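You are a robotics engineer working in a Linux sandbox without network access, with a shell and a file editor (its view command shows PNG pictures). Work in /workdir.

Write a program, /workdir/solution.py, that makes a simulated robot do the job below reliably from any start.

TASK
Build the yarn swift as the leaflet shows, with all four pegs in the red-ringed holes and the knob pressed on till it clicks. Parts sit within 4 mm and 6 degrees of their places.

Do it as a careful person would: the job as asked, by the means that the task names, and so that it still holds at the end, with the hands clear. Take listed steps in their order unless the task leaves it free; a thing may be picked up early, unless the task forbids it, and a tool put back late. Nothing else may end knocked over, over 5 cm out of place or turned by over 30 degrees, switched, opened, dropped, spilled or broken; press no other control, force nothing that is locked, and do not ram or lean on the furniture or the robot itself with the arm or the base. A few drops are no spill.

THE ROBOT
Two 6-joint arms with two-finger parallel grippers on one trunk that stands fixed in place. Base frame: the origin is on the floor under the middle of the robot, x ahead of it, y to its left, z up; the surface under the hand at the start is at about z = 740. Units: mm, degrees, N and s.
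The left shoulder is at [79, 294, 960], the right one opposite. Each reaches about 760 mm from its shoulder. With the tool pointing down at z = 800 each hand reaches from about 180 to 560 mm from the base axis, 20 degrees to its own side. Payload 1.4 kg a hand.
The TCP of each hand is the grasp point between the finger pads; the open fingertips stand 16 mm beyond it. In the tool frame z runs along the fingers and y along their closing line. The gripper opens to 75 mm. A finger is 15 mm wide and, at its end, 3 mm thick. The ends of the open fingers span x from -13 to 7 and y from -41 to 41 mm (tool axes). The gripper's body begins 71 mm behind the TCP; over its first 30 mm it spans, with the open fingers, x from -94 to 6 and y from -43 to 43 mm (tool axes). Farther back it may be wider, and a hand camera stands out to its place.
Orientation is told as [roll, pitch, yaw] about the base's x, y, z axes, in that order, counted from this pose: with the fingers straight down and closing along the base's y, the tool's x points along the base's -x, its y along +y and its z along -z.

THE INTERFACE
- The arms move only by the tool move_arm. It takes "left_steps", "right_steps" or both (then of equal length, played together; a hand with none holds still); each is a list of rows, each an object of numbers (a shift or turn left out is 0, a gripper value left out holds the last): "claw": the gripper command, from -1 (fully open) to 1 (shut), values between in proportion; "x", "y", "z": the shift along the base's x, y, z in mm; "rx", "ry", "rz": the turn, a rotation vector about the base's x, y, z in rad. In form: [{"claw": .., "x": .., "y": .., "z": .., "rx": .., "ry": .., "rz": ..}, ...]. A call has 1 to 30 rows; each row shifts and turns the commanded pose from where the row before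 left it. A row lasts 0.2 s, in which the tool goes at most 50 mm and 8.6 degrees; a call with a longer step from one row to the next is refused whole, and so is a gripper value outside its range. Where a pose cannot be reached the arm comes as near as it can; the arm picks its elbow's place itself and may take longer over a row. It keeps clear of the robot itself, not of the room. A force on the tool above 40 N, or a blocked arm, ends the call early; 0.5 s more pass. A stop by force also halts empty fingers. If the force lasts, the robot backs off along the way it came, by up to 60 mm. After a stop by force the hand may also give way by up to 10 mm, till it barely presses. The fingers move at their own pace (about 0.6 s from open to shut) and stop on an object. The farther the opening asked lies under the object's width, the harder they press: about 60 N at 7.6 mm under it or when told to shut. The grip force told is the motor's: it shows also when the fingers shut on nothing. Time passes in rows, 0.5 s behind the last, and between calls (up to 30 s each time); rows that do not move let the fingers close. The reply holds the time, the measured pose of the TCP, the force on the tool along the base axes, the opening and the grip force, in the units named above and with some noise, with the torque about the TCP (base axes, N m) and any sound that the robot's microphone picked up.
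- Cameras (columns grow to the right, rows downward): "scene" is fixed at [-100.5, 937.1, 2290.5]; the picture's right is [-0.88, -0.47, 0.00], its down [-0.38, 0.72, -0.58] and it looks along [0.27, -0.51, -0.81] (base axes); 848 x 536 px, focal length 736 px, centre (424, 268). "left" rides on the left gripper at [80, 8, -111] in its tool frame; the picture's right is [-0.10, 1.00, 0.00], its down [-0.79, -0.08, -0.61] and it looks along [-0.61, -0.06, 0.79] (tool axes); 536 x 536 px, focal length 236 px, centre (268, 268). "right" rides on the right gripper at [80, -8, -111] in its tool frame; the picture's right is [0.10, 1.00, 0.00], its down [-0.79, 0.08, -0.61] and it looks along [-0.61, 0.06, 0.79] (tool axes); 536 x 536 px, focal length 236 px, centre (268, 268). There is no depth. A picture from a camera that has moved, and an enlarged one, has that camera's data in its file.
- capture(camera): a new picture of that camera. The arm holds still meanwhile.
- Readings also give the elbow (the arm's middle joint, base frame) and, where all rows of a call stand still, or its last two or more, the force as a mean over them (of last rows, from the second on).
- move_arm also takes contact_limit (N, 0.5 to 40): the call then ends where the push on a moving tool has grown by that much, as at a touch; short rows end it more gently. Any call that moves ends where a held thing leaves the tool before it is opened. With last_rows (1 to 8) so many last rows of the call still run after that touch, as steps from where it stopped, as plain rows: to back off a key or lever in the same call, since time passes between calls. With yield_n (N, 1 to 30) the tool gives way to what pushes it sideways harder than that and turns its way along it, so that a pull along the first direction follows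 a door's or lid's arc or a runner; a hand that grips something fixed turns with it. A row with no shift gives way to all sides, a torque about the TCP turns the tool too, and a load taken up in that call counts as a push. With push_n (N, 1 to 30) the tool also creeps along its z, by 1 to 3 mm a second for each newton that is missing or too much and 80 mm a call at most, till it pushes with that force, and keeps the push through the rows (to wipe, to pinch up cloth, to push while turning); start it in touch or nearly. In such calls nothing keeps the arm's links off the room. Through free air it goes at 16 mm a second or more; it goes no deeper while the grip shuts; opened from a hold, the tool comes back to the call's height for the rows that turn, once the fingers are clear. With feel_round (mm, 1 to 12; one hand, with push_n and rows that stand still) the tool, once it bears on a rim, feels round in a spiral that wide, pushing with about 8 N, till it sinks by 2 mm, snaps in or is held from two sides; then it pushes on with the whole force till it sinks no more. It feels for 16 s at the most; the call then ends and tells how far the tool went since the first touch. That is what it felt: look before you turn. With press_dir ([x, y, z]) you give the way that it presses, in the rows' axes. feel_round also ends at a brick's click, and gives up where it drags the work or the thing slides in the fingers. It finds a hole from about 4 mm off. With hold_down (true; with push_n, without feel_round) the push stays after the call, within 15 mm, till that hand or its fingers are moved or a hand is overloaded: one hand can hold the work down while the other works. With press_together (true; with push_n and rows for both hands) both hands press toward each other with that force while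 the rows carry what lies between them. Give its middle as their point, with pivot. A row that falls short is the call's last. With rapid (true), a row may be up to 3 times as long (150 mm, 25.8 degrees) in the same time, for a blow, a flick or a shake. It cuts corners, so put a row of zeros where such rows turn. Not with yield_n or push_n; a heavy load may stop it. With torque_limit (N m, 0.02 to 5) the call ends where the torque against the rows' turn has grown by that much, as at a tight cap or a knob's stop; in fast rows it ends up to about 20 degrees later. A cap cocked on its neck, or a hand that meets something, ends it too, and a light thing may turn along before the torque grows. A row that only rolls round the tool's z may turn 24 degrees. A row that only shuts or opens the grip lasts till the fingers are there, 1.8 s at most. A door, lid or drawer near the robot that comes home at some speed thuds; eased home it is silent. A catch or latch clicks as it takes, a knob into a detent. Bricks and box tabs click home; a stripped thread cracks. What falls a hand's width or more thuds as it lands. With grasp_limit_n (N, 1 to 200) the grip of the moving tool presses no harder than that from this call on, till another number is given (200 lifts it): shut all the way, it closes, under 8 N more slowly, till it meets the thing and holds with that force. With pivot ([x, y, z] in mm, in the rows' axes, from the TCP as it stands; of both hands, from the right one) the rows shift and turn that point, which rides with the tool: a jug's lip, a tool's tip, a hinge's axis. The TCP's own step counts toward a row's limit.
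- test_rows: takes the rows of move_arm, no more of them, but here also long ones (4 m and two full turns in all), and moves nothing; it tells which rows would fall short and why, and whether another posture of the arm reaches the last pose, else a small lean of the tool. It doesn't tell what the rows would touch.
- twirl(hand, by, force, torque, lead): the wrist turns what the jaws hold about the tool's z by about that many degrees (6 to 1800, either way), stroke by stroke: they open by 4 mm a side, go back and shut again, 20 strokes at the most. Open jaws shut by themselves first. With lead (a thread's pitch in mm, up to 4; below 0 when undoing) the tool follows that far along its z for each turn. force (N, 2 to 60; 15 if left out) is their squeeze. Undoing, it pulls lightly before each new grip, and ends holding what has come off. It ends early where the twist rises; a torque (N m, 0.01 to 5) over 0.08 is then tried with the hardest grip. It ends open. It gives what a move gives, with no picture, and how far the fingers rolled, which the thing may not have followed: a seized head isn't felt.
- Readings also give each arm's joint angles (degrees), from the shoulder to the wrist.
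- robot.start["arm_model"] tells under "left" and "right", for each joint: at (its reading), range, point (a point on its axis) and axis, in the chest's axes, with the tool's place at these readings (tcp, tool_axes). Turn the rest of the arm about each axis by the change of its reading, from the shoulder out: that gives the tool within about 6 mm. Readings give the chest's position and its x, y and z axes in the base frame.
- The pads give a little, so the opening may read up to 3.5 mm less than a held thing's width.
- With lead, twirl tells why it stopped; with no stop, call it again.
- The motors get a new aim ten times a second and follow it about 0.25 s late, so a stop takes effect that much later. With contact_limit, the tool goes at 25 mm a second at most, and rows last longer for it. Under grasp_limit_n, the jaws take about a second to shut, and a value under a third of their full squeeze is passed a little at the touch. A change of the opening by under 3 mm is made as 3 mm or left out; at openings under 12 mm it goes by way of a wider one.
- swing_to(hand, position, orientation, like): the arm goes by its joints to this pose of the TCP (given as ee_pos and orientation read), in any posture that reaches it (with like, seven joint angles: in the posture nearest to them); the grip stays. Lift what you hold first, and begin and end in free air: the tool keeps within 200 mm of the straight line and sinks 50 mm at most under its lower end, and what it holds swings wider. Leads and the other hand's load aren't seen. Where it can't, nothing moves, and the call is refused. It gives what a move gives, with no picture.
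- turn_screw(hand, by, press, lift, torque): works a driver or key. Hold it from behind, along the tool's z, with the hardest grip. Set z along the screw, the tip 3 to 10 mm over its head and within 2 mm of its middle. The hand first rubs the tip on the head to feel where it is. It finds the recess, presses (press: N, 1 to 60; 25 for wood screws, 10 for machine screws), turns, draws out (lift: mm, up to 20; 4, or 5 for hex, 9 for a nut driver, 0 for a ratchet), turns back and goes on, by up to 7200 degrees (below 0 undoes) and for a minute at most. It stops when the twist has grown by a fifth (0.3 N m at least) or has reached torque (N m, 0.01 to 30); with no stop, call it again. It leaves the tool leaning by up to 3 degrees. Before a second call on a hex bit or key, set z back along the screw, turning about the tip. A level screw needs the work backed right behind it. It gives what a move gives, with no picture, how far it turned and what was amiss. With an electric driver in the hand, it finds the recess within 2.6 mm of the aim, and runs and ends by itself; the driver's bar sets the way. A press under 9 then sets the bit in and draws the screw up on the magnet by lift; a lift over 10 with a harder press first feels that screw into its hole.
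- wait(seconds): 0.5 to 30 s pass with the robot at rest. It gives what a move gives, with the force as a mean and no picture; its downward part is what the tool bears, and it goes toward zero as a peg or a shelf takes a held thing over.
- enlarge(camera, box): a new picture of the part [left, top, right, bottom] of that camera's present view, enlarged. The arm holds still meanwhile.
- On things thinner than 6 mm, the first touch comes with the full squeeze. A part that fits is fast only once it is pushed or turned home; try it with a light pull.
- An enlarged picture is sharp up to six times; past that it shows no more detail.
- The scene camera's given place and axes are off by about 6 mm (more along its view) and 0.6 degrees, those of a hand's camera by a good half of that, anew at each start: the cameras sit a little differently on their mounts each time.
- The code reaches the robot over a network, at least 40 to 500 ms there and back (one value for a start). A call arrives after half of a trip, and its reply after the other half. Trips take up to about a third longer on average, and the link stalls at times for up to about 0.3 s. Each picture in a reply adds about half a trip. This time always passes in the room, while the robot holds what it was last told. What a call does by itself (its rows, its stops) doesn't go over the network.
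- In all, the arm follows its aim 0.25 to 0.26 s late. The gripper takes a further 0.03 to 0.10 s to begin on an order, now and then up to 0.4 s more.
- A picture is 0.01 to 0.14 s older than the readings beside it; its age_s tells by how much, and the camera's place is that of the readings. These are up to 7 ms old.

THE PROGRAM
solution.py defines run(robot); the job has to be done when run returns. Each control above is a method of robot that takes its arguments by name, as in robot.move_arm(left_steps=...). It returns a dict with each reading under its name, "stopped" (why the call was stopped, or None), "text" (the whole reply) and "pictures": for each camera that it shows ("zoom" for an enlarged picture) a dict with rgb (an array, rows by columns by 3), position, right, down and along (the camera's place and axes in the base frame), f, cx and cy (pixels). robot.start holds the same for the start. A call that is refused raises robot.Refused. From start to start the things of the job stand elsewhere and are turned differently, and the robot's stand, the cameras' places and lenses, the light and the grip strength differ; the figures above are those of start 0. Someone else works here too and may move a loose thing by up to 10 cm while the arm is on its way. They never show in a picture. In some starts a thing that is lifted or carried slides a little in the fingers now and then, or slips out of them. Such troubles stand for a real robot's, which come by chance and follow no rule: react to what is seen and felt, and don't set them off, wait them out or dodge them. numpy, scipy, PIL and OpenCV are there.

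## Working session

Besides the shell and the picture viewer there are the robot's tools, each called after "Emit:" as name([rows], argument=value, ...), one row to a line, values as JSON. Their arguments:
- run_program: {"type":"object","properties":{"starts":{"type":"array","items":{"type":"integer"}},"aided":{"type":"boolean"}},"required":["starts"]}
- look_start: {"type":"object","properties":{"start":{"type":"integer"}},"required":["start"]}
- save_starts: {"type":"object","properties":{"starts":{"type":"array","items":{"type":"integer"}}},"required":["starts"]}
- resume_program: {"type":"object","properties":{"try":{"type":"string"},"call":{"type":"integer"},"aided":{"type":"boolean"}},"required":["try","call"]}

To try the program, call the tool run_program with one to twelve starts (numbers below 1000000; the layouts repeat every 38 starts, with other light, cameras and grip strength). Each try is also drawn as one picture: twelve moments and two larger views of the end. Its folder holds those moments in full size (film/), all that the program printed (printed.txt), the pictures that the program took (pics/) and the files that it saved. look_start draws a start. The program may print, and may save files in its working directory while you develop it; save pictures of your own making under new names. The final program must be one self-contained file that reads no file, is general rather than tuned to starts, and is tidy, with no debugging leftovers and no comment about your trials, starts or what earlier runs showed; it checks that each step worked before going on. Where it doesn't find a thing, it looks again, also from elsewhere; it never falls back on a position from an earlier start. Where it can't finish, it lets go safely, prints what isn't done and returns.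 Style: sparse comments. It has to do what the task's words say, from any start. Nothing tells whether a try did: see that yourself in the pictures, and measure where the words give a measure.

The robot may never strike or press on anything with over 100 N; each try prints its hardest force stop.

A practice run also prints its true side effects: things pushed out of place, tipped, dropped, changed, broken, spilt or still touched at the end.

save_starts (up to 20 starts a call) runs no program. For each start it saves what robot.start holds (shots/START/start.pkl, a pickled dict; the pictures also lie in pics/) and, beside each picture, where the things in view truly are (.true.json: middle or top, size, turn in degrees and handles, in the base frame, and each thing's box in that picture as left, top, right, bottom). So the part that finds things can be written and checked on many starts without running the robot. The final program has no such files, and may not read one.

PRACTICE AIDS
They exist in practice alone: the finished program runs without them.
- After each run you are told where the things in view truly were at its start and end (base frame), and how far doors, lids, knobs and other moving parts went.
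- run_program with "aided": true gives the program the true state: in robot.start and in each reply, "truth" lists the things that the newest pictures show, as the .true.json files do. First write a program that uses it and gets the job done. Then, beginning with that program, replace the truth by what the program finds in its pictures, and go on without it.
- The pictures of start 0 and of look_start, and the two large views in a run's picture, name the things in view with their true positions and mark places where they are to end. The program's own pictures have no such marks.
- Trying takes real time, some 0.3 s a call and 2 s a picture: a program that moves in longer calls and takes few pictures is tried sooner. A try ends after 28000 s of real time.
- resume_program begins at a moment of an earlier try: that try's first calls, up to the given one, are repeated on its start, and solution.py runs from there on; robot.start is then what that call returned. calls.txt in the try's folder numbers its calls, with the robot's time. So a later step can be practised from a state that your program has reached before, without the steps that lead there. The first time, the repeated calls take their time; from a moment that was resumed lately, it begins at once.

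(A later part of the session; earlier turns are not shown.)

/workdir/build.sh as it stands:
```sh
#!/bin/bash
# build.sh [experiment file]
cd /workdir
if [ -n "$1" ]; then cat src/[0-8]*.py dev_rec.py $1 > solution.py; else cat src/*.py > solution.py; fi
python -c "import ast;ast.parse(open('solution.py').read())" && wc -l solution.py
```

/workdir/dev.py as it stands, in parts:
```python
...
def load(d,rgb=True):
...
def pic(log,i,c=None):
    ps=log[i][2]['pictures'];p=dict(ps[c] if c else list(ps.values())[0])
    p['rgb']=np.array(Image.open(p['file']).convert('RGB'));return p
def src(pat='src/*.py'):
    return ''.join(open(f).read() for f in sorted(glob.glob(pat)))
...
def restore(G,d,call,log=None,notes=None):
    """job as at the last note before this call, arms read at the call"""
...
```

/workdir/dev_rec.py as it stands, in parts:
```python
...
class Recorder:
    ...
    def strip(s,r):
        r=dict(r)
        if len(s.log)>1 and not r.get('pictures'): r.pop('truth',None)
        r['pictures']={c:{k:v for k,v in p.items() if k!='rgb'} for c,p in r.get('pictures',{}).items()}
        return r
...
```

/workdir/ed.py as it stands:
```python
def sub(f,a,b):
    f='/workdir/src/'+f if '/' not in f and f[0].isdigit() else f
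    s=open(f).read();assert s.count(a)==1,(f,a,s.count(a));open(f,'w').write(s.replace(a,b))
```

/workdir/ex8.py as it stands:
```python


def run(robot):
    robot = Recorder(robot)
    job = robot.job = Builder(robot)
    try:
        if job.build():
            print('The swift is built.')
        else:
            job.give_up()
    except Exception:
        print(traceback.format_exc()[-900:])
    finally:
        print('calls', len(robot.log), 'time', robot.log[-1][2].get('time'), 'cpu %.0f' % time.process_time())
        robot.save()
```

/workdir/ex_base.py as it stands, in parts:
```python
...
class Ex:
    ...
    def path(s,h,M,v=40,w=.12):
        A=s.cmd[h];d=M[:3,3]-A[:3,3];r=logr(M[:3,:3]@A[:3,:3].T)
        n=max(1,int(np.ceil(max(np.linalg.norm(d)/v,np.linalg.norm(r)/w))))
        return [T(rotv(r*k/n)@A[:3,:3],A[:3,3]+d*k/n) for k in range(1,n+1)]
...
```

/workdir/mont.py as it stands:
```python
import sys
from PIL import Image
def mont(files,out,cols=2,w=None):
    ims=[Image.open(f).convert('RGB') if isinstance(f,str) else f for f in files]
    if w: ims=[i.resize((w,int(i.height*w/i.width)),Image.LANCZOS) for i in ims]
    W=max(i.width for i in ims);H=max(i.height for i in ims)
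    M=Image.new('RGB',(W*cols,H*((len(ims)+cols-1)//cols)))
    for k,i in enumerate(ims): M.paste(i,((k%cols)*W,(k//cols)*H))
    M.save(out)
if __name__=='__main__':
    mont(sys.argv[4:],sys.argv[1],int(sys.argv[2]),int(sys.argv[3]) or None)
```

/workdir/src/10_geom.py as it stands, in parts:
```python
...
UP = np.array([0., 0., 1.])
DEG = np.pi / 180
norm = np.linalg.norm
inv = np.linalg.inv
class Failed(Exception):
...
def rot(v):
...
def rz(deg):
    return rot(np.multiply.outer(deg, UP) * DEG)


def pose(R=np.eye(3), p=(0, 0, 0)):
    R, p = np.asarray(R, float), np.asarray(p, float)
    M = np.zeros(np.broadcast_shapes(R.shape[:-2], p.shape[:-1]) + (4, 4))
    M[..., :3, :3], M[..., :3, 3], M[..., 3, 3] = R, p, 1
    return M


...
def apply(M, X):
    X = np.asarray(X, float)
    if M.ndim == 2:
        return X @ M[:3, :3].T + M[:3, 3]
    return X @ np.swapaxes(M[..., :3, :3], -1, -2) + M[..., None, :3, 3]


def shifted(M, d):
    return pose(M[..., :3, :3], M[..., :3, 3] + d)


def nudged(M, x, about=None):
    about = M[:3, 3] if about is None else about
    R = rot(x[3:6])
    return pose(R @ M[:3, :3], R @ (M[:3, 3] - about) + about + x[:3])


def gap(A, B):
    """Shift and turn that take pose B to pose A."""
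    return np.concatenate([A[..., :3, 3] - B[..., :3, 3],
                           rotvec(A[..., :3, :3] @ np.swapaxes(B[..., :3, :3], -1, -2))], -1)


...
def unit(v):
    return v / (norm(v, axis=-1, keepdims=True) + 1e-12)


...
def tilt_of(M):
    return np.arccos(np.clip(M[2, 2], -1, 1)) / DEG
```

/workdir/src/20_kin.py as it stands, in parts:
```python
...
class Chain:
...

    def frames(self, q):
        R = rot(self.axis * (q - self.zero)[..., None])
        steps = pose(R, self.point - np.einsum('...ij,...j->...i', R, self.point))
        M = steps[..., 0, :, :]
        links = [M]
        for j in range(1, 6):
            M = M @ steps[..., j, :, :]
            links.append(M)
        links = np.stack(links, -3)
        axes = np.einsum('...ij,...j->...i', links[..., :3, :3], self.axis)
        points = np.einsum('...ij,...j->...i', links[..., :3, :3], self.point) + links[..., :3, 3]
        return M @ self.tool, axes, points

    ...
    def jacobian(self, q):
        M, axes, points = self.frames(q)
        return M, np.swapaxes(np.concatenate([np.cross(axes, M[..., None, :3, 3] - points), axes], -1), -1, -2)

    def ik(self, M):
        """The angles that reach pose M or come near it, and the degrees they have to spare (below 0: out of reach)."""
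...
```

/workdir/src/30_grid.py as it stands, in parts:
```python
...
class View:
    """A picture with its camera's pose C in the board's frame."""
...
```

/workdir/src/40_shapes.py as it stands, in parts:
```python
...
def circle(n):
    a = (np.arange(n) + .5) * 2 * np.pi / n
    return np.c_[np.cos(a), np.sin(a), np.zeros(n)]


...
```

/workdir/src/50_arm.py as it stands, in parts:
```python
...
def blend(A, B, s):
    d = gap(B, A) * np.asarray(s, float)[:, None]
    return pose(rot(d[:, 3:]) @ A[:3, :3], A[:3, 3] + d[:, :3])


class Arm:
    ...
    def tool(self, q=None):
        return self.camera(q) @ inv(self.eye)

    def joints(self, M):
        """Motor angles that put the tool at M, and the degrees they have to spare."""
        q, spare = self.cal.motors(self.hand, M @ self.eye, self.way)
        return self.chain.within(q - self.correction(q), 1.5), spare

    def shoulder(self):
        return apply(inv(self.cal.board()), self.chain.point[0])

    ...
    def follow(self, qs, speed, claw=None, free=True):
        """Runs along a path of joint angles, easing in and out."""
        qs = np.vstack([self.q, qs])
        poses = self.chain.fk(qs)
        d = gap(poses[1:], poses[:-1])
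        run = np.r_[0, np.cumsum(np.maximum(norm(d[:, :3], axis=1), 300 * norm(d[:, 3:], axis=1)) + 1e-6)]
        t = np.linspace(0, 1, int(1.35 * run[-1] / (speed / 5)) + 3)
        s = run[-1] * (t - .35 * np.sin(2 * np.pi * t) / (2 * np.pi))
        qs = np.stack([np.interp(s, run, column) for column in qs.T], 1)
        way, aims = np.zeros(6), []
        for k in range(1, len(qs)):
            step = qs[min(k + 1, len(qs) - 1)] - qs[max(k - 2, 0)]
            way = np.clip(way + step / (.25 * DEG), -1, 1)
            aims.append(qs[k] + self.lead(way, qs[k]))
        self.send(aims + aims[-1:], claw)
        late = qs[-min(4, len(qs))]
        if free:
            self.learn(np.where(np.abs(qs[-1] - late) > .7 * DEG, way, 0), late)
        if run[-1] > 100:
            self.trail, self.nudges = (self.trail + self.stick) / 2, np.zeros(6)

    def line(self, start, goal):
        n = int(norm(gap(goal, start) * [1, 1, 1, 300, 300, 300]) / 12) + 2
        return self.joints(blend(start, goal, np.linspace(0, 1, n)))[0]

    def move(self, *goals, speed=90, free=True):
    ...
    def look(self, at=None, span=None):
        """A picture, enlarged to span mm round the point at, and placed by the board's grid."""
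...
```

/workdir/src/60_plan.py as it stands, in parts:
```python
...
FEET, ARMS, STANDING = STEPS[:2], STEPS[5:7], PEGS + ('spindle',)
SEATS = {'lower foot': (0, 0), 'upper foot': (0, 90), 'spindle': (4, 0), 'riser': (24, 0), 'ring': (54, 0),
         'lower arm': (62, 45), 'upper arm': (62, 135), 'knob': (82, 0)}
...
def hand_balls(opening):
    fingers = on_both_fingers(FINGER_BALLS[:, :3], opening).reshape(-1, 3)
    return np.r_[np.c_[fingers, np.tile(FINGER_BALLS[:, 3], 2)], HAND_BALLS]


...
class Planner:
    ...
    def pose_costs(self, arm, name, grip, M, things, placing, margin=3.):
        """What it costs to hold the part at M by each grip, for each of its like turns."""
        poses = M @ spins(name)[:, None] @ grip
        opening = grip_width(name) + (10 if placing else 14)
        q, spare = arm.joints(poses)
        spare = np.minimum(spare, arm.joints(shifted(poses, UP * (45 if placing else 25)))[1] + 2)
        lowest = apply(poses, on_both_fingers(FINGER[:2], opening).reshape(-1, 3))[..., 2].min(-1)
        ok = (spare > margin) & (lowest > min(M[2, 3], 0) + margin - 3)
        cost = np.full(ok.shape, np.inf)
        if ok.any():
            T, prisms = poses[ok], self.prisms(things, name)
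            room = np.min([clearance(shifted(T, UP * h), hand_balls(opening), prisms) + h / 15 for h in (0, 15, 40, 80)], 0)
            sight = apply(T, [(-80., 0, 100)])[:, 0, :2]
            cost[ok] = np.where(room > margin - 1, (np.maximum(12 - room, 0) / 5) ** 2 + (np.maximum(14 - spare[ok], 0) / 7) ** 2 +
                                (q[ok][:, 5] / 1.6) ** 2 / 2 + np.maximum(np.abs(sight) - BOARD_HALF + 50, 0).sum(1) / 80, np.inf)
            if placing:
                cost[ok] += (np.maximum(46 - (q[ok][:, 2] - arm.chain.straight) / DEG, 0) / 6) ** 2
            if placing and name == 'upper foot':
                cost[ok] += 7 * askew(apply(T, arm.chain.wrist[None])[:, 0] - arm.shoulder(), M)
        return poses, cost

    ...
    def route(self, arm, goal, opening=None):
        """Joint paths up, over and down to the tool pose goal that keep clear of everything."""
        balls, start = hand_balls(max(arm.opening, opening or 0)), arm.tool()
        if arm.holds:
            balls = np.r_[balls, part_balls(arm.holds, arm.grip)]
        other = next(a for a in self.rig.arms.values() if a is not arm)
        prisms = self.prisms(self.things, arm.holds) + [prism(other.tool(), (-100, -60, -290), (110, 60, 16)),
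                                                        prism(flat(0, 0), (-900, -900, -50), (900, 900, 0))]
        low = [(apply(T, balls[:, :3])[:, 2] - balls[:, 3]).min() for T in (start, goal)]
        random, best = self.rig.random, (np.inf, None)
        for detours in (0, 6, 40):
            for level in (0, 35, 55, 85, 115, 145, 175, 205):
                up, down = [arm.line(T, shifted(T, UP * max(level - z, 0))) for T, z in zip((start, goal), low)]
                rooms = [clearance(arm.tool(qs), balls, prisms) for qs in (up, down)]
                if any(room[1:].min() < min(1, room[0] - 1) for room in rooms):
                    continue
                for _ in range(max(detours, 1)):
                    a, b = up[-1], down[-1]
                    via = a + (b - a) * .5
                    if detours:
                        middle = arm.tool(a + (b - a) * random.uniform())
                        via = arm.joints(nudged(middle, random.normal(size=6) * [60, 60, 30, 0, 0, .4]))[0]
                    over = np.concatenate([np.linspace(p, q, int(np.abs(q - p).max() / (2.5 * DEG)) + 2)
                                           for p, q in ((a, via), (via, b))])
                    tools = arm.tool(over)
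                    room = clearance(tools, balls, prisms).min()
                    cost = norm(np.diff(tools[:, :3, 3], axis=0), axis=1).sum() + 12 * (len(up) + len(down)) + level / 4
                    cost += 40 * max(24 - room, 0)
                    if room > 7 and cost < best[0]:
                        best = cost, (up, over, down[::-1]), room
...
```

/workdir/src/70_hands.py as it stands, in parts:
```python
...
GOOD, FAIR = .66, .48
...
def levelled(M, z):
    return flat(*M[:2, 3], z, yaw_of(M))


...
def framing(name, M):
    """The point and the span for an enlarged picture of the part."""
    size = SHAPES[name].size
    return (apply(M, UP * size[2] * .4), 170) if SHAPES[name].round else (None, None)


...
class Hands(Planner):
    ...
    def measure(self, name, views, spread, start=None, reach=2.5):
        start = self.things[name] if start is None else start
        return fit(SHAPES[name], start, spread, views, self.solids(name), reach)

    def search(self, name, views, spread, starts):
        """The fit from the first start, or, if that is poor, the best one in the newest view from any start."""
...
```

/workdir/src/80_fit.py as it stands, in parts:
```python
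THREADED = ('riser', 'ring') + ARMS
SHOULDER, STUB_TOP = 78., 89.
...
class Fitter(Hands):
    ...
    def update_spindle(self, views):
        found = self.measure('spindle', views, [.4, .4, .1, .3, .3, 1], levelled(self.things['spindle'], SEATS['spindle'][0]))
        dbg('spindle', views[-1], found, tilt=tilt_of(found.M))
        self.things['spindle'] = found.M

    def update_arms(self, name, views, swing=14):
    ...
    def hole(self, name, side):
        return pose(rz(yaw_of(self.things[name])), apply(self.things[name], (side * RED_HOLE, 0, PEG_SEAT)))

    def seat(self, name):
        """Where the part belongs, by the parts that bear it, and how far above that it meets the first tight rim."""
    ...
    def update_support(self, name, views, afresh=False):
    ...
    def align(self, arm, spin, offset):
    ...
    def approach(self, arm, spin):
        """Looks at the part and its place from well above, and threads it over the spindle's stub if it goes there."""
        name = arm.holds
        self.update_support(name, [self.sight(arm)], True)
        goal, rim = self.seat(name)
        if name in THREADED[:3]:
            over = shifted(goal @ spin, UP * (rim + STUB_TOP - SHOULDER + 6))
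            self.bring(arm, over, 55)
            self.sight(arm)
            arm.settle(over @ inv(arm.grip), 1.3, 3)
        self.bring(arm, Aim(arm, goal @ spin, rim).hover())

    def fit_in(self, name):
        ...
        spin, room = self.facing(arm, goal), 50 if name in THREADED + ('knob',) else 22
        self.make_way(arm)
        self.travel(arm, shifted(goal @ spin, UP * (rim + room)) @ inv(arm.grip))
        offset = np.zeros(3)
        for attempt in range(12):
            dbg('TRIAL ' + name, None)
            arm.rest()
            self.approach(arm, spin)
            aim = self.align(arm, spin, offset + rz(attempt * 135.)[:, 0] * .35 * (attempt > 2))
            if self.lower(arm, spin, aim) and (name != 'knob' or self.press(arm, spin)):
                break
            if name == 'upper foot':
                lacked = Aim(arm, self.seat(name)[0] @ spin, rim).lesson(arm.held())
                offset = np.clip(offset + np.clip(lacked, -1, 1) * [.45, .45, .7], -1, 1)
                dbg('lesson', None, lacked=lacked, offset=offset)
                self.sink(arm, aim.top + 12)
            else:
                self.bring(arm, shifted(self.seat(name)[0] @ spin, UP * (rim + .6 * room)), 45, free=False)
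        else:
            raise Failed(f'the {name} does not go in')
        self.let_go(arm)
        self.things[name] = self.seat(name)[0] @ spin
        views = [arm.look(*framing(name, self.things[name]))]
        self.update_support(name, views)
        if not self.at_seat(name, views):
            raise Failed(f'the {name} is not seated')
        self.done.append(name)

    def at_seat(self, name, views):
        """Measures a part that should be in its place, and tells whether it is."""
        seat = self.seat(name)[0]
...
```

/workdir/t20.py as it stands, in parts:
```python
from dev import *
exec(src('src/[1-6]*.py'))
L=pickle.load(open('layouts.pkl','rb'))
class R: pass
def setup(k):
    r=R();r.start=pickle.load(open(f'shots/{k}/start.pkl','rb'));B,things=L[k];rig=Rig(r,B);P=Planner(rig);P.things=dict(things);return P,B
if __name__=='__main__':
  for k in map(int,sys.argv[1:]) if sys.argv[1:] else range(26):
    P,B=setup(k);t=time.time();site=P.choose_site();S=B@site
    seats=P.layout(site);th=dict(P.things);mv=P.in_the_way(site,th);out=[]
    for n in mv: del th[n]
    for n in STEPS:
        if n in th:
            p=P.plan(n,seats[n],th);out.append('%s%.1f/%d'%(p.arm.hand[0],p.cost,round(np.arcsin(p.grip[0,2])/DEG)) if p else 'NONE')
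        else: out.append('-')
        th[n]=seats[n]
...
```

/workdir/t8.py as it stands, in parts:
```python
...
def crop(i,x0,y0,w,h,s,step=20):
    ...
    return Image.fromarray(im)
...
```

```bash
cd /workdir && python - <<'E'
from dev import *
G={};exec(src(),G)
for d,calls in (('017_start17',(82,83,84,85,86,87,88,89,90,93)),('017_start4',(104,105,106,368,398,399,400))):
    log,notes=load('runs/'+d)
    ch=G['Chain'](log[0][2],'right')
    for i in calls:
        r=log[i][2]
        if 'right_ee_pos' not in r: continue
        q=np.array(r['right_joint angles'])[[0,1,3,4,5,6]]
        M,J=ch.jacobian(q*G['DEG']);J=J.copy();J[:3]/=1000
        _,ax,P=ch.frames(q*G['DEG'])
        print(d,i,q,J.T@np.r_[r['right_contact_force'],r['right_wrist_torque']],P[3].round(),P[4].round(),r['right_ee_pos'])
E
ls shots/17/pics; python -c "
import json
for t in json.load(open('/workdir/shots/17/pics/000_scene.true.json')): print(t['name'],t.get('centre') or t.get('top'),t['size'])" 2>&1 | head -30
```

```text
017_start17 82 [-14.2  47.9  65.3  57.4  91.9   1.9] [ 0.13  1.73  1.25  0.27 -0.   -0.  ] [ 511. -414. 1096.] [ 560. -427. 1029.] [505.3, -416.2, 851.1]
017_start17 83 [-14.3  48.9  36.2  65.   92.    1.9] [-0.04  3.37  3.79  2.47  0.01 -0.03] [ 504. -413. 1214.] [ 573. -431. 1170.] [581.7, -437.9, 984.2]
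017_start17 84 [-14.1  52.6  38.3  64.8  91.8   2. ] [ 0.21 -1.36 -2.29 -2.21 -0.07  0.04] [ 521. -416. 1177.] [ 586. -432. 1125.] [577.2, -433.9, 938.9]
017_start17 85 [-14.1  52.4  39.2  63.7  91.8   2. ] [ 0.21 -1.18 -2.13 -2.08 -0.09  0.06] [ 521. -416. 1174.] [ 586. -432. 1124.] [579.2, -434.8, 937.4]
017_start17 86 [-14.1  52.4  39.2  63.6  91.8   2. ] [ 0.31 -0.93 -1.96 -2.03 -0.09  0.04] [ 521. -416. 1174.] [ 586. -432. 1124.] [579.2, -434.8, 937.5]
017_start17 87 [-14.2  52.3  39.7  62.6  91.8   2. ] [ 0.54 -0.63 -1.51 -1.61 -0.14  0.06] [ 521. -417. 1173.] [ 587. -433. 1123.] [581.7, -435.7, 936.7]
017_start17 88 [-14.2  54.7  39.4  62.2  91.8   2. ] [-0.06  0.5   0.24 -0.03  0.02 -0.01] [ 529. -419. 1155.] [ 593. -435. 1103.] [583.0, -436.3, 917.7]
017_start17 89 [-14.2  54.4  37.5  62.3  91.8   2. ] [-0.07  0.72  0.29 -0.1   0.03  0.01] [ 527. -418. 1166.] [ 592. -435. 1116.] [589.0, -438.0, 930.2]
017_start17 90 [-14.2  55.6  37.4  62.   91.8   2. ] [-0.11 -0.98 -2.13 -2.28  0.02  0.  ] [ 531. -419. 1156.] [ 596. -436. 1106.] [589.3, -438.2, 919.4]
017_start17 93 [-14.3  58.7  39.1  61.1  91.8   2. ] [ 0.   -0.99 -2.18 -2.28 -0.01  0.04] [ 541. -423. 1123.] [ 603. -438. 1069.] [584.6, -436.8, 883.1]
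017_start4 104 [  0.8  49.2  64.6  62.9  88.4 -14.8] [-0.02  2.05  1.22 -0.   -0.06  0.03] [ 528. -293. 1089.] [ 572. -293. 1017.] [499.4, -300.5, 845.8]
017_start4 105 [  0.9  52.2  32.4  79.1  88.4 -14.7] [-0.1   2.19  2.53  1.91  0.02  0.05] [ 527. -293. 1205.] [ 585. -292. 1145.] [553.4, -299.0, 962.1]
017_start4 106 [31.2 53.2 52.7 70.3 86.7 50.3] [-0.03 -0.7  -1.96 -1.86 -0.07  0.25] [ 473.  -50. 1109.] [ 511.  -27. 1037.] [440.5, -19.0, 869.0]
017_start4 368 [ -5.1  50.6  41.9  81.6  88.3 -20.7] [-0.18  1.69  2.59  2.12 -0.02  0.13] [ 529. -342. 1177.] [ 576. -346. 1107.] [512.8, -351.6, 933.6]
017_start4 398 [-13.9  53.5  55.5  67.5  88.4   0.6] [ 0.17  0.57 -0.11 -0.54 -0.09  0.04] [ 529. -416. 1094.] [ 572. -427. 1022.] [502.5, -403.9, 851.9]
017_start4 399 [-13.7  56.4  31.9  78.9  88.3   0.8] [ 0.45  1.84  2.49  2.15 -0.11 -0.01] [ 529. -414. 1173.] [ 582. -427. 1110.] [540.7, -412.0, 929.3]
017_start4 400 [18.9 26.6 84.8 65.7 87.7  5.8] [-0.05 -0.44 -1.61 -1.23  0.06 -0.04] [ 427. -174. 1163.] [ 468. -160. 1091.] [394.1, -174.0, 920.6]
000_left.json
000_left.png
000_left.true.json
000_right.json
000_right.png
000_right.true.json
000_scene.json
000_scene.png
000_scene.true.json
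Traceback (most recent call last):
  File "<string>", line 3, in <module>
    for t in json.load(open('/workdir/shots/17/pics/000_scene.true.json')): print(t['name'],t.get('centre') or t.get('top'),t['size'])
                                                                                  ~^^^^^^^^
TypeError: string indices must be integers, not 'str'
```

```bash
cd /workdir && python - <<'E'
from PIL import Image
from mont import mont
ims=[Image.open('runs/017_start17/film/'+f).convert('RGB') for f in ('08_190s.png','09_225s.png')]
print(ims[0].size)
w,h=ims[0].size
ims=[im.crop((int(w*.42),0,int(w*.8),int(h*.55))).resize((700,int(700*h*.55/(w*.38)))) for im in ims]
mont(ims,'pics/a.png',2)
E
```

```text
(640, 400)
```

View /workdir/pics/a.png

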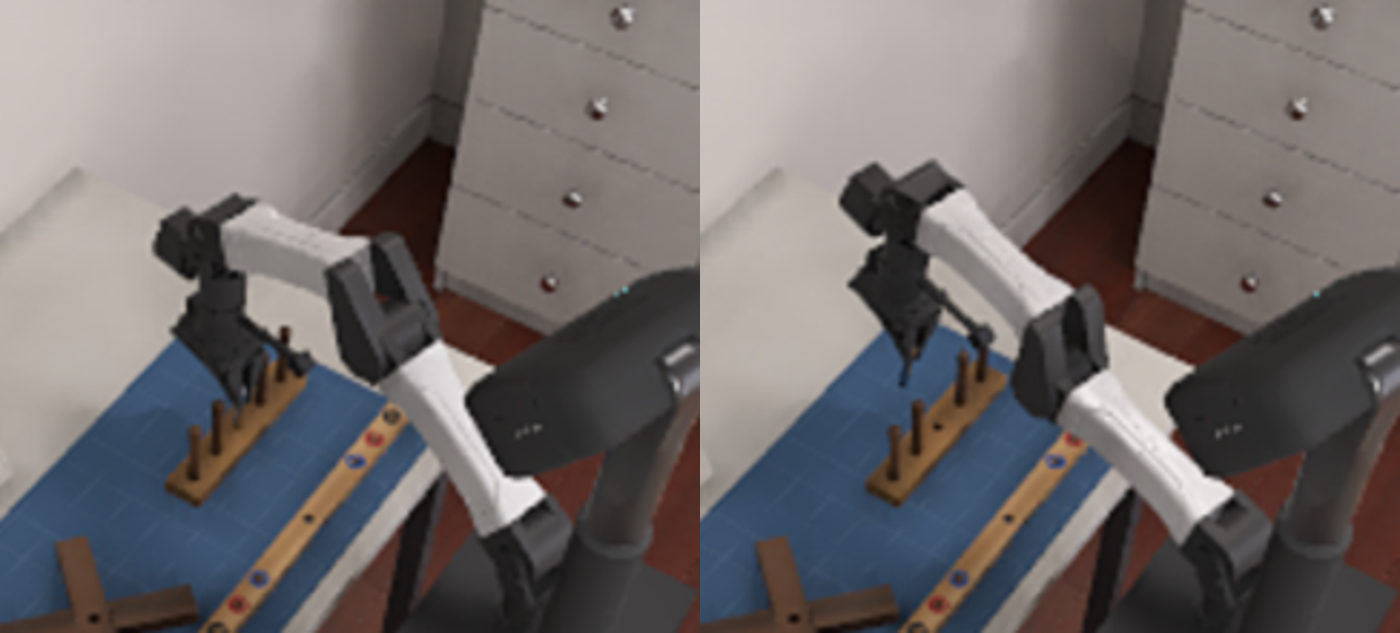

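```bash
cd /workdir && cat > t51.py <<'E'
from dev import *
G={};exec(src(),G);DEG=G['DEG']
from scipy.spatial.transform import Rotation as Ro
for d in sorted(glob.glob('runs/01[5-9]_start*')+glob.glob('runs/02*_start*')):
    if len(sys.argv)>1 and sys.argv[1] not in d: continue
    log,notes=pickle.load(open(d+'/rec.pkl','rb'))
    for h in ('left','right'):
        ch=G['Chain'](log[0][2],h);r=log[0][2]
        P=lambda p,o:G['pose'](Ro.from_euler('xyz',o,degrees=True).as_matrix()@G['DOWN'],p)
        C=P(r[h+'_ee_pos'],r[h+'_orientation']);n=0
        for i,(nm,a,r) in enumerate(log):
            if nm=='swing_to' and a['hand']==h: C=P(a['position'],a['orientation'])
            if h+'_steps' in a:
                qs=[ch.ik(C)[0]]
                for x in a[h+'_steps']:
                    C=G['nudged'](C,np.array([x.get(k,0) for k in ('x','y','z','rx','ry','rz')]));qs.append(ch.ik(C)[0])
                q=np.array(r[h+'_joint angles'])[[0,1,3,4,5,6]]
                e=qs[-1]/DEG-q
                if r['stopped']: C=P(r[h+'_ee_pos'],r[h+'_orientation']);continue
                if np.abs(e).max()>4.5 and n<3: n+=1;print(d[5:],i,h[0],'q',q[1:4],'lag',e[1:4].round(1),'maxstep',(np.abs(np.diff(qs,axis=0)).max(0)/DEG)[1:4].round(1),len(qs)-1)
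E
python t51.py | head -40
```

```text
015_start0 433 l q [41.9 77.8 33.8] lag [5.  0.9 3.9] maxstep [1.4 0.1 0.9] 7
015_start0 434 l q [41.6 78.7 33. ] lag [5.5 3.7 3.8] maxstep [0.  0.7 0.2] 7
015_start3 493 l q [35.4 88.4 30.8] lag [4.8 1.5 3.6] maxstep [1.4 0.1 0.9] 7
015_start3 494 l q [35.2 89.4 29.5] lag [5.6 3.6 4.6] maxstep [0.1 0.6 0.1] 7
015_start7 530 l q [55.8 55.2 67.1] lag [4.9 2.  1. ] maxstep [0.8 0.3 0.4] 7
015_start7 531 l q [55.6 55.8 66.8] lag [5.1 3.6 1.3] maxstep [0.  0.4 0. ] 7
016_start1 453 l q [42.2 76.5 49.6] lag [4.6 3.3 0.1] maxstep [0.  0.6 0.2] 7
016_start16 564 l q [ 24.7 110.   11. ] lag [4.5 2.5 4.7] maxstep [0.7 0.7 0.8] 7
016_start16 565 l q [ 24.9 110.6  10. ] lag [5.5 4.1 7.6] maxstep [0.3 0.4 0.4] 7
016_start2 516 l q [50.6 61.9 59.1] lag [6.9 3.9 0.2] maxstep [0.7 0.  0.1] 7
016_start23 498 l q [58.4 33.4 80.8] lag [ 2.7 -3.2  6.6] maxstep [1.8 5.  4.1] 6
016_start23 738 l q [43.1 74.2 46.5] lag [7.  3.1 0.8] maxstep [0.7 0.1 0.1] 7
016_start5 443 l q [45.3 71.6 41.4] lag [4.6 1.2 3.9] maxstep [1.4 0.1 1.2] 7
016_start5 444 l q [44.5 73.4 39.7] lag [4.9 3.2 4.2] maxstep [0.1 0.8 0.3] 7
016_start5 305 r q [58.  50.4 71.9] lag [-1.1  0.1 -4.9] maxstep [3.4 5.1 5.5] 13
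016_start9 258 l q [66.5 29.7 83.9] lag [4.7 2.6 3.7] maxstep [0.4 0.9 0. ] 13
016_start9 465 l q [50.5 61.7 60.8] lag [4.5 0.9 1.3] maxstep [1.3 0.1 0.6] 7
016_start9 466 l q [50.3 62.2 60.4] lag [ 4.7  3.2 -0. ] maxstep [0.  0.6 0.3] 7
017_start11 424 l q [51.4 59.5 54.5] lag [7.3 3.6 0.2] maxstep [0.8 0.1 0. ] 7
017_start13 409 l q [39.6 83.1 32.3] lag [7.5 3.7 5.8] maxstep [0.8 0.1 0.4] 7
017_start17 83 r q [48.9 36.2 65. ] lag [ 1.6 -1.5 21.8] maxstep [3.  5.1 4.6] 9
017_start22 507 l q [52.8 58.5 48. ] lag [5.4 1.  4.3] maxstep [1.6 0.2 1.4] 7
017_start22 508 l q [51.8 60.6 46.2] lag [4.5 3.1 4.2] maxstep [0.4 0.8 0.4] 7
017_start22 509 l q [53.  58.5 48.4] lag [7.6 4.4 5.4] maxstep [0.9 0.2 0.7] 7
017_start23 57 l q [73.5 30.4 70.8] lag [4.8 1.9 3. ] maxstep [2.2 1.6 1.9] 4
017_start23 58 l q [73.8 30.1 71. ] lag [4.8 2.6 2.9] maxstep [3.1 0.7 0.7] 4
017_start23 59 l q [73.2 31.2 70.6] lag [4.9 1.7 3.3] maxstep [2.9 1.4 0.7] 4
017_start4 441 l q [41.4 79.5 32.7] lag [7.8 3.8 5.6] maxstep [0.8 0.1 0.3] 7
017_start4 105 r q [52.2 32.4 79.1] lag [ 1.2 -1.5  7.9] maxstep [2.6 6.7 5.5] 9
017_start4 399 r q [56.4 31.9 78.9] lag [ 1.6 -1.7  8.6] maxstep [3.1 5.5 4.7] 7
017_start6 465 l q [30.2 95.5 39.9] lag [ 4.8  3.4 -0.1] maxstep [0.2 0.6 0.4] 7
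017_start8 229 l q [34.8 90.9 46.3] lag [ 1.3  1.  -4.5] maxstep [0.3 2.4 0.3] 13
```

```bash
cd /workdir && python - <<'E'
from dev import *
G={};exec(src(),G);DEG=G['DEG']
from scipy.spatial.transform import Rotation as Ro
log,notes=load('runs/017_start17');h='right'
ch=G['Chain'](log[0][2],h);r=log[0][2]
P=lambda p,o:G['pose'](Ro.from_euler('xyz',o,degrees=True).as_matrix()@G['DOWN'],p)
C=P(r[h+'_ee_pos'],r[h+'_orientation'])
for i,(nm,a,r) in enumerate(log[:125]):
    if nm=='swing_to' and a['hand']==h: C=P(a['position'],a['orientation'])
    if h+'_steps' in a:
        Cs=[C]
        for x in a[h+'_steps']:
            C=G['nudged'](C,np.array([x.get(k,0) for k in ('x','y','z','rx','ry','rz')]));Cs.append(C)
        if r['stopped']:
            k=int(re.search(r'row (\d+)',r['stopped'])[1])
            f=lambda M:(M[:3,3].round(),(ch.ik(M)[0]/DEG)[1:4].round())
            print(i,k,*f(Cs[0]),'|',*f(Cs[max(k-2,0)]),'|',*f(Cs[k]),'| end',np.array(r[h+'_ee_pos']).round(),np.array(r[h+'_joint angles'])[[1,3,4]].round())
            C=P(r[h+'_ee_pos'],r[h+'_orientation'])
print(log[88][2]['text'].splitlines()[-3:])
E
```

```text
84 8 [ 498. -417.  964.] [51. 35. 87.] | [ 527. -419.  965.] [51. 35. 80.] | [ 502. -403.  963.] [51. 34. 87.] | end [ 577. -434.  939.] [53. 38. 65.]
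88 7 [ 582. -436.  941.] [52. 39. 63.] | [ 569. -432.  941.] [56. 31. 72.] | [ 566. -431.  941.] [56. 31. 73.] | end [ 583. -436.  918.] [55. 39. 62.]
89 5 [ 583. -436.  918.] [55. 40. 62.] | [ 563. -431.  956.] [54. 30. 74.] | [ 558. -430.  965.] [53. 30. 75.] | end [ 589. -438.  930.] [54. 38. 62.]
93 5 [ 592. -439.  923.] [55. 37. 62.] | [ 587. -437.  919.] [59. 31. 67.] | [ 576. -434.  940.] [57. 30. 71.] | end [ 585. -437.  883.] [59. 39. 61.]
94 4 [ 585. -437.  883.] [59. 39. 61.] | [ 582. -436.  898.] [61. 31. 68.] | [ 565. -431.  928.] [58. 31. 73.] | end [ 584. -437.  876.] [60. 38. 62.]
98 5 [ 588. -439.  886.] [59. 39. 61.] | [ 585. -436.  897.] [61. 32. 66.] | [ 573. -433.  909.] [60. 31. 71.] | end [ 585. -437.  872.] [60. 40. 60.]
99 4 [ 585. -437.  872.] [60. 40. 60.] | [ 583. -436.  889.] [62. 31. 68.] | [ 564. -431.  922.] [59. 30. 73.] | end [ 581. -436.  862.] [61. 39. 61.]
103 5 [ 586. -438.  882.] [59. 38. 61.] | [ 578. -435.  895.] [59. 35. 66.] | [ 573. -434.  900.] [60. 32. 70.] | end [ 582. -436.  882.] [58. 40. 61.]
104 5 [ 582. -436.  882.] [58. 40. 61.] | [ 566. -432.  921.] [59. 30. 73.] | [ 548. -428.  958.] [54. 30. 78.] | end [ 589. -438.  915.] [55. 39. 61.]
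108 5 [ 591. -439.  903.] [57. 38. 61.] | [ 588. -437.  907.] [60. 32. 66.] | [ 576. -434.  913.] [59. 31. 70.] | end [ 581. -436.  864.] [60. 40. 61.]
109 5 [ 581. -436.  864.] [60. 40. 61.] | [ 569. -432.  901.] [61. 31. 72.] | [ 550. -428.  940.] [56. 31. 77.] | end [ 587. -438.  887.] [59. 38. 61.]
113 5 [ 588. -439.  878.] [60. 38. 61.] | [ 585. -437.  885.] [62. 32. 66.] | [ 574. -434.  884.] [63. 30. 70.] | end [ 577. -435.  847.] [62. 41. 60.]
114 5 [ 577. -435.  847.] [62. 41. 60.] | [ 569. -433.  873.] [64. 30. 71.] | [ 552. -429.  919.] [59. 30. 76.] | end [ 579. -436.  861.] [61. 39. 61.]
118 5 [ 581. -437.  856.] [62. 38. 61.] | [ 580. -435.  865.] [63. 35. 65.] | [ 574. -434.  872.] [64. 31. 69.] | end [ 570. -434.  835.] [63. 42. 61.]
119 5 [ 570. -434.  835.] [63. 42. 61.] | [ 561. -431.  863.] [65. 31. 72.] | [ 543. -427.  917.] [59. 30. 78.] | end [ 580. -436.  849.] [62. 40. 60.]
123 5 [ 581. -437.  854.] [62. 38. 61.] | [ 580. -436.  866.] [64. 33. 66.] | [ 574. -434.  870.] [64. 30. 69.] | end [ 572. -435.  838.] [62. 42. 60.]
124 5 [ 572. -435.  838.] [62. 42. 60.] | [ 564. -432.  865.] [65. 31. 71.] | [ 546. -428.  918.] [59. 30. 78.] | end [ 579. -436.  849.] [62. 40. 60.]
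['chest axes: [[1.0, 0.0, 0.0], [0.0, 1.0, 0.0], [0.0, 0.0, 1.0]]', 'stops so far: 2, the hardest at 40 N', 'stopped in row 7 (right hand): the force on the tool passed its limit at 40 N (the readings are from after the stop); the commanded pose is now the measured one']
```

```bash
cd /workdir
python - <<'E'
from ed import sub
sub('20_kin.py','''    def frames(self, q):''','''    def slack(self, q):
        """Degrees that are left before the arm is too nearly stretched, or the wrist too bent, to move smoothly."""
        return np.minimum((q[..., 2] - self.straight) / DEG - 23, (self.high[3] - q[..., 3]) / DEG - 3)

    def frames(self, q):''')
sub('50_arm.py','''        run = np.r_[0, np.cumsum(np.maximum(norm(d[:, :3], axis=1), 300 * norm(d[:, 3:], axis=1)) + 1e-6)]
''','''        elbow = np.abs(np.diff(qs[:, 2])) / np.sin(np.minimum(qs[1:, 2] - self.chain.straight, np.pi / 2))
        run = np.r_[0, np.cumsum(np.max([norm(d[:, :3], axis=1), 300 * norm(d[:, 3:], axis=1), speed * 1.6 * elbow], 0) + 1e-6)]
''')
sub('50_arm.py','''    def line(self, start, goal):
        n = int(norm(gap(goal, start) * [1, 1, 1, 300, 300, 300]) / 12) + 2
        return self.joints(blend(start, goal, np.linspace(0, 1, n)))[0]
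''','''    def eased(self, poses, slack):
        """Motor angles for the poses, with the tool leaning outward as far as it takes to keep this slack."""
        outward = unit((poses[-1, :3, 3] - self.shoulder()) * [1, 1, 0])
        leans = rot(np.outer(np.arange(0, 40, 1.5) * DEG, np.cross(outward, UP)))
        qs = self.joints(pose(leans @ poses[:, None, :3, :3], poses[:, None, :3, 3]))[0]
        return qs[np.arange(len(qs)), (self.chain.slack(qs).T >= slack).argmax(0)]

    def line(self, start, goal, slack=0.):
        n = int(norm(gap(goal, start) * [1, 1, 1, 300, 300, 300]) / 12) + 2
        first = self.chain.slack(self.joints(start)[0]) - .1
        return self.eased(blend(start, goal, np.linspace(0, 1, n)), np.minimum(first + np.arange(n) * slack / 4, slack))
''')
sub('60_plan.py','''        balls, start = hand_balls(max(arm.opening, opening or 0)), arm.tool()
''','''        balls, start, goal = hand_balls(max(arm.opening, opening or 0)), arm.tool(), arm.tool(arm.eased(goal[None], 2)[0])
''')
sub('60_plan.py','''arm.line(T, shifted(T, UP * max(level - z, 0))) for''','''arm.line(T, shifted(T, UP * max(level - z, 0)), 8) for''')
sub('60_plan.py','''                        via = arm.joints(nudged(middle, random.normal(size=6) * [60, 60, 30, 0, 0, .4]))[0]''',
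'''                        via = arm.eased(nudged(middle, random.normal(size=6) * [60, 60, 30, 0, 0, .4])[None], 8)[0]''')
sub('60_plan.py','''        spare = np.minimum(spare, arm.joints(shifted(poses, UP * (45 if placing else 25)))[1] + 2)
''','''        raised, left = arm.joints(shifted(poses, UP * (35 if placing else 22)))
        spare = np.minimum(spare, np.minimum(left + 2, arm.chain.slack(raised) + 3))
''')
E
cat t21.py
```

```text
from t20 import *
for k in map(int,sys.argv[1:]) if sys.argv[1:] else range(26):
    P,B=setup(k);t0=time.time();site,moves=P.choose_site();seats=P.layout(site);out=['%s %d'%((B@site)[:2,3].astype(int),yaw_of(site))]
    park={h:inv(B)@tool_pose((250,s*500,965),s*35) for h,s in zip(HANDS,(1,-1))}
    def go(a,T,tag):
        r=P.route(a,T);a.q=r[2][-1];zs=a.tool(np.concatenate(r))[:,2,3];return int(zs.max())
    for h,a in P.rig.arms.items(): a.q=a.joints(park[h])[0]
    def carry(n,M):
        p=P.plan(n,M)
        if not p: out.append('NOPLAN '+n);P.things[n]=M;return
        p.grip=inv(P.things[n]@rolled(n,p.roll))@p.pick
        if p.roll: out.append('roll%d'%p.roll)
        a=p.arm;a.opening=grip_width(n)+14
        try:
            go(a,shifted(p.pick,UP*50),'');a.q=a.joints(shifted(p.pick,UP*25))[0];a.holds,a.grip=n,inv(p.grip);a.opening-=14
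            poses,c=P.pose_costs(a,n,p.grip[None],M,P.things,True,-2);T=poses[c[:,0].argmin(),0]
            top=max(94-M[2,3],0) if n in('riser','ring')+ARMS else 25
            z=go(a,shifted(T,UP*(top+30)),'');out.append(f'{a.hand[0]}{p.cost:.0f}')
            a.holds=None;P.things[n]=M;a.q=a.joints(shifted(T,UP*60))[0];a.opening+=14;go(a,park[a.hand],'')
        except Failed as e: out.append(f'{n}:{e}');a.holds=None;P.things[n]=M;a.q=a.joints(park[a.hand])[0]
    for n,M in moves: out.append(n+'>');carry(n,M)
    out.append('|')
    for n in STEPS:
        if n!='lower foot': carry(n,seats[n])
        P.done.append(n)
    a,n,g=P.plan_swing(6);out.append('sw %s %d'%(a.hand[0],g[0,3]))
    print(k,'%.0fs'%(time.time()-t0),' '.join(out),flush=True)
```

```bash
cd /workdir && python - <<'E'
from ed import sub
sub('80_fit.py','''        found = self.measure('spindle', views, [.4, .4, .1, .3, .3, 1], levelled(self.things['spindle'], SEATS['spindle'][0]))
        dbg('spindle', views[-1], found, tilt=tilt_of(found.M))
        self.things['spindle'] = found.M
''','''        """Measures the spindle, which may lean in its hole."""
        upright = self.seat('spindle')[0]
        leans = np.r_[np.zeros((1, 3)), circle(6) * .9, circle(12) * 1.8] * DEG
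        starts = [self.things['spindle']] + [nudged(upright, np.r_[0, 0, 0, lean], apply(upright, UP * 10)) for lean in leans]
        found = max((self.measure('spindle', views, [.3, .3, .1, .4, .4, 1], M, 1.5) for M in starts), key=lambda f: f.support)
        dbg('spindle', views[-1], found, top=apply(inv(upright) @ found.M, UP * 89))
        if found.support > FAIR and found.count > 25:
            self.things['spindle'] = found.M
''')
sub('80_fit.py','''        views = [arm.look(*framing(name, self.things[name]))]
        self.update_support(name, views)
        if not self.at_seat(name, views):
            raise Failed(f'the {name} is not seated')
        self.done.append(name)
''','''        views = [arm.look(*framing(name, self.things[name]))]
        self.update_support(name, views)
        if not self.at_seat(name, views):
            raise Failed(f'the {name} is not seated')
        self.done.append(name)
        if name in THREADED:
            self.update_spindle([arm.look(apply(self.things['spindle'], UP * SHOULDER), 150)])
''')
E
cat > t52.py <<'E'
from dev import *
G={'dbg':lambda *a,**k:None};exec(src(),G);globals().update({k:v for k,v in G.items() if k not in('fit','box','draw','pic','load','show')})
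for d in sorted(glob.glob('runs/017_start*')):
    log,notes=load(d);out=[];seen=0
    for i,n in enumerate(notes):
        if n['tag']=='spindle' and seen<5:
            seen+=1
            j=restore(G,d[5:],n['call']+1,log,notes);j.things=dict(n['things']);c,C,info,scr=n['view']
            h=[a.hand for a in j.rig.arms.values() if a.holds][0]
            v=View(pic(log,c),C,h);v.screens=scr;j.done=n['state'][0]
            def dbg(tag,view,found,top): out.append('%d %.2f/%d %s'%(c,found.support,found.count,top[:2].round(1)))
            G['dbg']=dbg;t=time.time();j.update_spindle([v]);t=time.time()-t
            if 'upper arm' in j.done: out.append('arms %s'%apply(inv(j.seat('spindle')[0]),j.things['upper arm'][:3,3])[:2].round(1))
    print(d[9:],' | '.join(out),'%.1fs'%t)
E
python t52.py; python t21.py 2>&1 | cut -c1-150
```

```text
start11 143 0.71/133 [ 0.5 -0.3] | 178 0.74/98 [ 0.1 -0.1] | 215 0.00/0 [ 0.1 -0.1] | 246 0.00/0 [0.4 0.2] | 263 0.00/0 [0.4 0.2] 0.3s
start13 148 0.67/134 [-0.6 -0.6] | 182 0.65/97 [-0.3 -0.1] | 214 0.00/0 [-0.1 -0.2] | 249 0.00/0 [-0.5 -0.4] | 399 0.64/61 [-1.5 -0.8] | arms [-1.  -0.6] 0.6s
start17  0.6s
start22 202 0.64/139 [ 0.1 -0.5] | 234 0.61/97 [ 0.2 -0.1] | 278 0.00/0 [ 0.1 -0.2] | 302 0.00/0 [-0.  -0.5] | 337 0.00/0 [-0.  -0.5] 0.3s
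start23 198 0.76/134 [-0.4  0.1] | 228 0.68/94 [-0.   0.1] | 264 0.00/0 [-0.1  0.1] | 299 0.00/0 [-0.2 -0.1] | 463 0.66/61 [0.4 2.1] | arms [1.1 2.7] 0.6s
start4 137 0.73/143 [0.  0.1] | 203 0.73/99 [-0.3 -0.4] | 238 0.00/0 [-0.3 -0.4] | 272 0.00/0 [-0.2 -0. ] | 284 0.00/0 [-0.2 -0. ] 0.4s
start6 215 0.77/136 [0.8 0.6] | 242 0.74/100 [-0.1  0.7] | 270 0.00/0 [0.1 0.5] | 312 0.00/0 [0.5 0.4] | 459 0.70/61 [-0.8  1.1] | arms [-1.1  0.9] 0.6s
start8 117 0.70/142 [0.2 0.5] | 154 0.75/101 [-0.2 -0.1] | 184 0.00/0 [ 0.  -0.2] | 217 0.00/0 [-0.1  0. ] | 378 0.75/60 [ 2.3 -1.6] | arms [ 1.7 -0.7] 0.4s
0 15s [400 -40] 150 lower foot> l2 | l2 r0 l4 l4 l2 r1 r2 r1 r0 r0 l2 sw r 205
1 16s [385 -20] 94 lower foot> r3 | l8 r0 l4 l6 l1 r1 r2 r1 r0 r0 l2 sw l -204
2 20s [400 -60] 114 knob> l0 lower foot> r1 | l3 r0 l4 l4 r1 r0 r2 r2 r0 r0 l2 sw l -204
3 17s [415 -60] 145 upper arm> r1 lower foot> l2 | l4 r0 l5 l4 l2 r1 r3 r1 r0 r0 l3 sw r 205
4 17s [415 -60] 99 lower foot> l3 | l8 r0 l5 l5 l1 r1 r2 r1 r0 r0 l2 sw l 109
5 23s [415 -20] 125 upper arm> r0 lower foot> r1 | l2 r0 l5 l4 r1 r1 r2 r3 r0 r0 l2 sw l -204
6 17s [430 100] 79 knob> l0 lower foot> l1 | l6 r1 l5 l4 l0 l3 l2 l2 r2 r0 l2 sw r 109
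7 25s [385 -80] 155 upper arm> r1 lower foot> r0 | l4 r0 l5 l4 l2 r1 r2 r0 r0 r0 r2 sw r 205
8 15s [370  80] 94 lower foot> l0 | l8 r0 l4 l4 l0 r2 l1 r1 r1 r0 l2 sw l -204
9 22s [400   0] 150 ring> l0 upper arm> roll17 r7 lower foot> l1 | l4 r0 l4 l4 l1 r2 l2 r2 r0 r0 l2 sw r 205
10 18s [400 -40] 109 lower foot> r0 | l4 r0 l4 l5 l1 r1 r2 r2 r0 r0 l2 sw l -204
11 18s [400 -40] 109 knob> l0 lower foot> r1 | l4 r0 l4 l4 l1 r1 r2 r2 r0 r0 l2 sw l -204
12 13s [400  80] 165 lower foot> l2 | l2 r1 l4 l4 l1 r1 l3 r2 r1 r0 l2 sw r 109
13 15s [445  40] 59 ring> l0 lower foot> r2 | l3 r1 l4 l4 l1 l2 l4 r5 r0 r0 l3 sw r -204
14 18s [400 -40] 150 upper arm> r1 knob> l0 lower foot> r5 | l2 r0 l4 l6 l2 r1 r2 r1 r0 r0 l2 sw r 205
15 17s [400 -80] 19 lower foot> r1 | r4 r0 l5 l4 l1 r1 r2 r2 r0 r0 r2 sw l 205
16 22s [385  40] 155 upper arm> r0 knob> l0 lower foot> l1 | roll9 l7 r0 l4 l4 l0 r1 l2 r2 r0 r0 l2 sw r 205
17 15s [415 -20] 119 lower arm> l1 lower foot> r1 | l3 r0 l4 l6 l2 r1 r2 r2 r0 r0 l3 sw l -204
18 15s [400 -40] 150 upper arm> r1 lower foot> l1 | l2 r0 l4 l6 l2 r1 r2 r1 r0 r0 l2 sw r 205
19 16s [400  20] 135 upper arm> r2 lower foot> l1 | l4 r0 l4 l5 l1 r1 l3 r2 r0 r0 l2 sw l -204
20 12s [400  80] 79 knob> l2 lower foot> l0 | l5 r1 l4 l4 l0 r2 l2 r2 r1 r0 l2 sw r 109
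21 20s [400 -40] 150 upper arm> r1 lower foot> l1 | l2 r0 l5 l4 l2 r1 r2 r1 r0 r0 l2 sw r 205
22 32s [ 415 -100] 49 upper arm> r1 lower foot> r2 | roll9 l8 r0 l5 l4 l3 r1 r2 r1 r0 r0 l2 sw r -204
23 21s [385 -20] 99 lower foot> r0 | l7 r0 l4 l4 roll-9 l4 r1 r2 r1 r0 r0 l2 sw l 109
24 20s [400 -20] 150 lower foot> r0 | l2 r0 l4 l4 l1 r1 r4 r1 r0 r0 l2 sw r 205
25 17s [400 -20] 160 lower foot> r0 | l5 r0 l4 r5 l1 r1 r4 r1 r0 r0 l2 sw r 109
```

```bash
cd /workdir && python - <<'E'
from ed import sub
sub('80_fit.py','''        if name in THREADED:
            self.update_spindle([''','''        if name in THREADED[:3]:
            self.update_spindle([''')
sub('80_fit.py','''            aim = self.align(arm, spin, offset + rz(attempt * 135.)[:, 0] * .35 * (attempt > 2))
''','''            scatter = .3 * max(attempt - 1, 0) if name in STANDING + ('knob',) else .35 * (attempt > 2)
            aim = self.align(arm, spin, offset + rz(attempt * 135.)[:, 0] * scatter)
''')
E
./build.sh ex8.py; cat > t53.py <<'E'
from dev import *
for d in sorted(glob.glob('runs/01[3-9]_start*')+glob.glob('runs/0[2-9]*_start*')):
    if len(sys.argv)>1 and sys.argv[1] not in d: continue
    if not os.path.exists(d+'/dbg.txt'): continue
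    out=[];first=False
    for l in open(d+'/dbg.txt'):
        if ' gripped ' in l: first=True
        m=re.match(r'(\d+) held (.*?) v\d+\S* sup (\S+) moved=\[(.*?)\]',l)
        if m:
            v=np.array(m[4].split(),float)
            if np.linalg.norm(v[:3])>2.2 or np.abs(v[3:]).max()>3: out.append('%s%s %s %s'%(m[1],'' if first else '*',m[2],v[[0,2,4]].round(1)))
            first=False
        if 'slipped' in l: out.append(l.strip()[:60])
    if out: print(d[5:],' | '.join(out)[:230])
E
python t53.py
```

```text
2091 solution.py
013_start1 146* upper foot [ 0.2 -2.9  2.8]
013_start10 46 upper foot [-0.3  4.3 -3.7] | 232* upper foot [ 0.4 -4.9  5.1]
013_start11 137* upper foot [ 0.6 -2.2  1.4]
013_start12 212* upper foot [ 1.  -5.8  5.6] | 291* upper foot [-0.2 -6.6  6.2] | 329* upper foot [-0.3 -2.6  2.4] | 376* upper foot [-1.5 -6.4  7. ] | 394* upper foot [-1.6 -6.   5.5]
013_start14 65 upper foot [-0.2  2.8 -2.7]
013_start2 75 upper foot [ 0.7  4.3 -4.2] | 149* upper foot [-0.5 -4.4  4.7] | 200* upper foot [-0.1 -3.   2.6] | 234* spindle [-2.9 -0.8 -2.4] | 236* spindle [-18.3   5.6 -10.9] | 238* spindle [35.3 -6.  26. ]
013_start3 122* upper foot [-0.4 -3.4 -2.9] | 156* upper foot [-0.3 -3.2 -3.1] | 164* upper foot [ 0.1 -5.9 -5.1] | 400* spindle [-5.6 -0.8 -4.1] | 402* spindle [ 4.2 -0.4  2.5] | 404* spindle [2.4 0.4 1.8] | 428* spindle [-4.7 -0.2 -3.2] | 
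013_start5 312* ring [ 2.4 -3.2  1.2] | 314* ring [-1.9  2.5 -0.9] | 322* ring [ 2.4 -3.1  1.2] | 326* ring [-2.2  2.8 -0.8] | 356 lower arm [ 2.3 -5.1  1. ]
013_start6 286 riser [ 2.4 -3.6  4.5] | 288* riser [-3.5  4.1 -5.3] | 339* ring [ 1.4 -2.   1.4]
015_start0 220* ring [ 2.9 -3.7  2.5] | 224* ring [-2.6  3.2 -2.1] | 226* ring [ 2.8 -3.4  2.3] | 228* ring [-2.7  3.4 -2.1]
015_start3 306 lower arm [ 0.1  3.1 -2.8]
016_start16 96* upper foot [ 0.5 -3.8  4.2] | 231* spindle [-5.8 -3.  -5.8] | 237* spindle [-0.3  4.4  2.7]
016_start2 331 upper arm [-0.1  5.2 -1.6]
016_start23 220* upper foot [ 0.   2.9 -0.7] | 312* upper foot [-0.4  4.3 -3.6] | 435* spindle [-4.   1.2 -1.9] | 517 lower arm [-1.4  5.7 -5.3]
016_start5 128 spindle [1.5 5.3 1.7] | 277 upper arm [-1.7  7.9 -6.6]
016_start6 212 lower arm [-0.5  2.8 -2.5]
017_start11 76 upper foot [-1.5  3.8 -2.9]
017_start23 53 upper foot [-0.3  5.5 -5.2] | 179* spindle [-5.6  3.4 -1.6] | 264 lower arm [-0.7  5.7 -1.5] | 299 upper arm [-1.1  5.4 -4.3] | 376 peg 2 [ 1.9 -1.4  0.7]
017_start4 137 riser [-6.3  7.1  3. ] | 139* riser [ 1.2 -2.   3.1] | 146* riser [ 1.  -4.7 -4.4] | 155* riser [ 0.2 -2.4 -2.9]
017_start6 78 upper foot [-1.3  4.5 -4.3] | 132* upper foot [-2.   3.1  1.9]
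```

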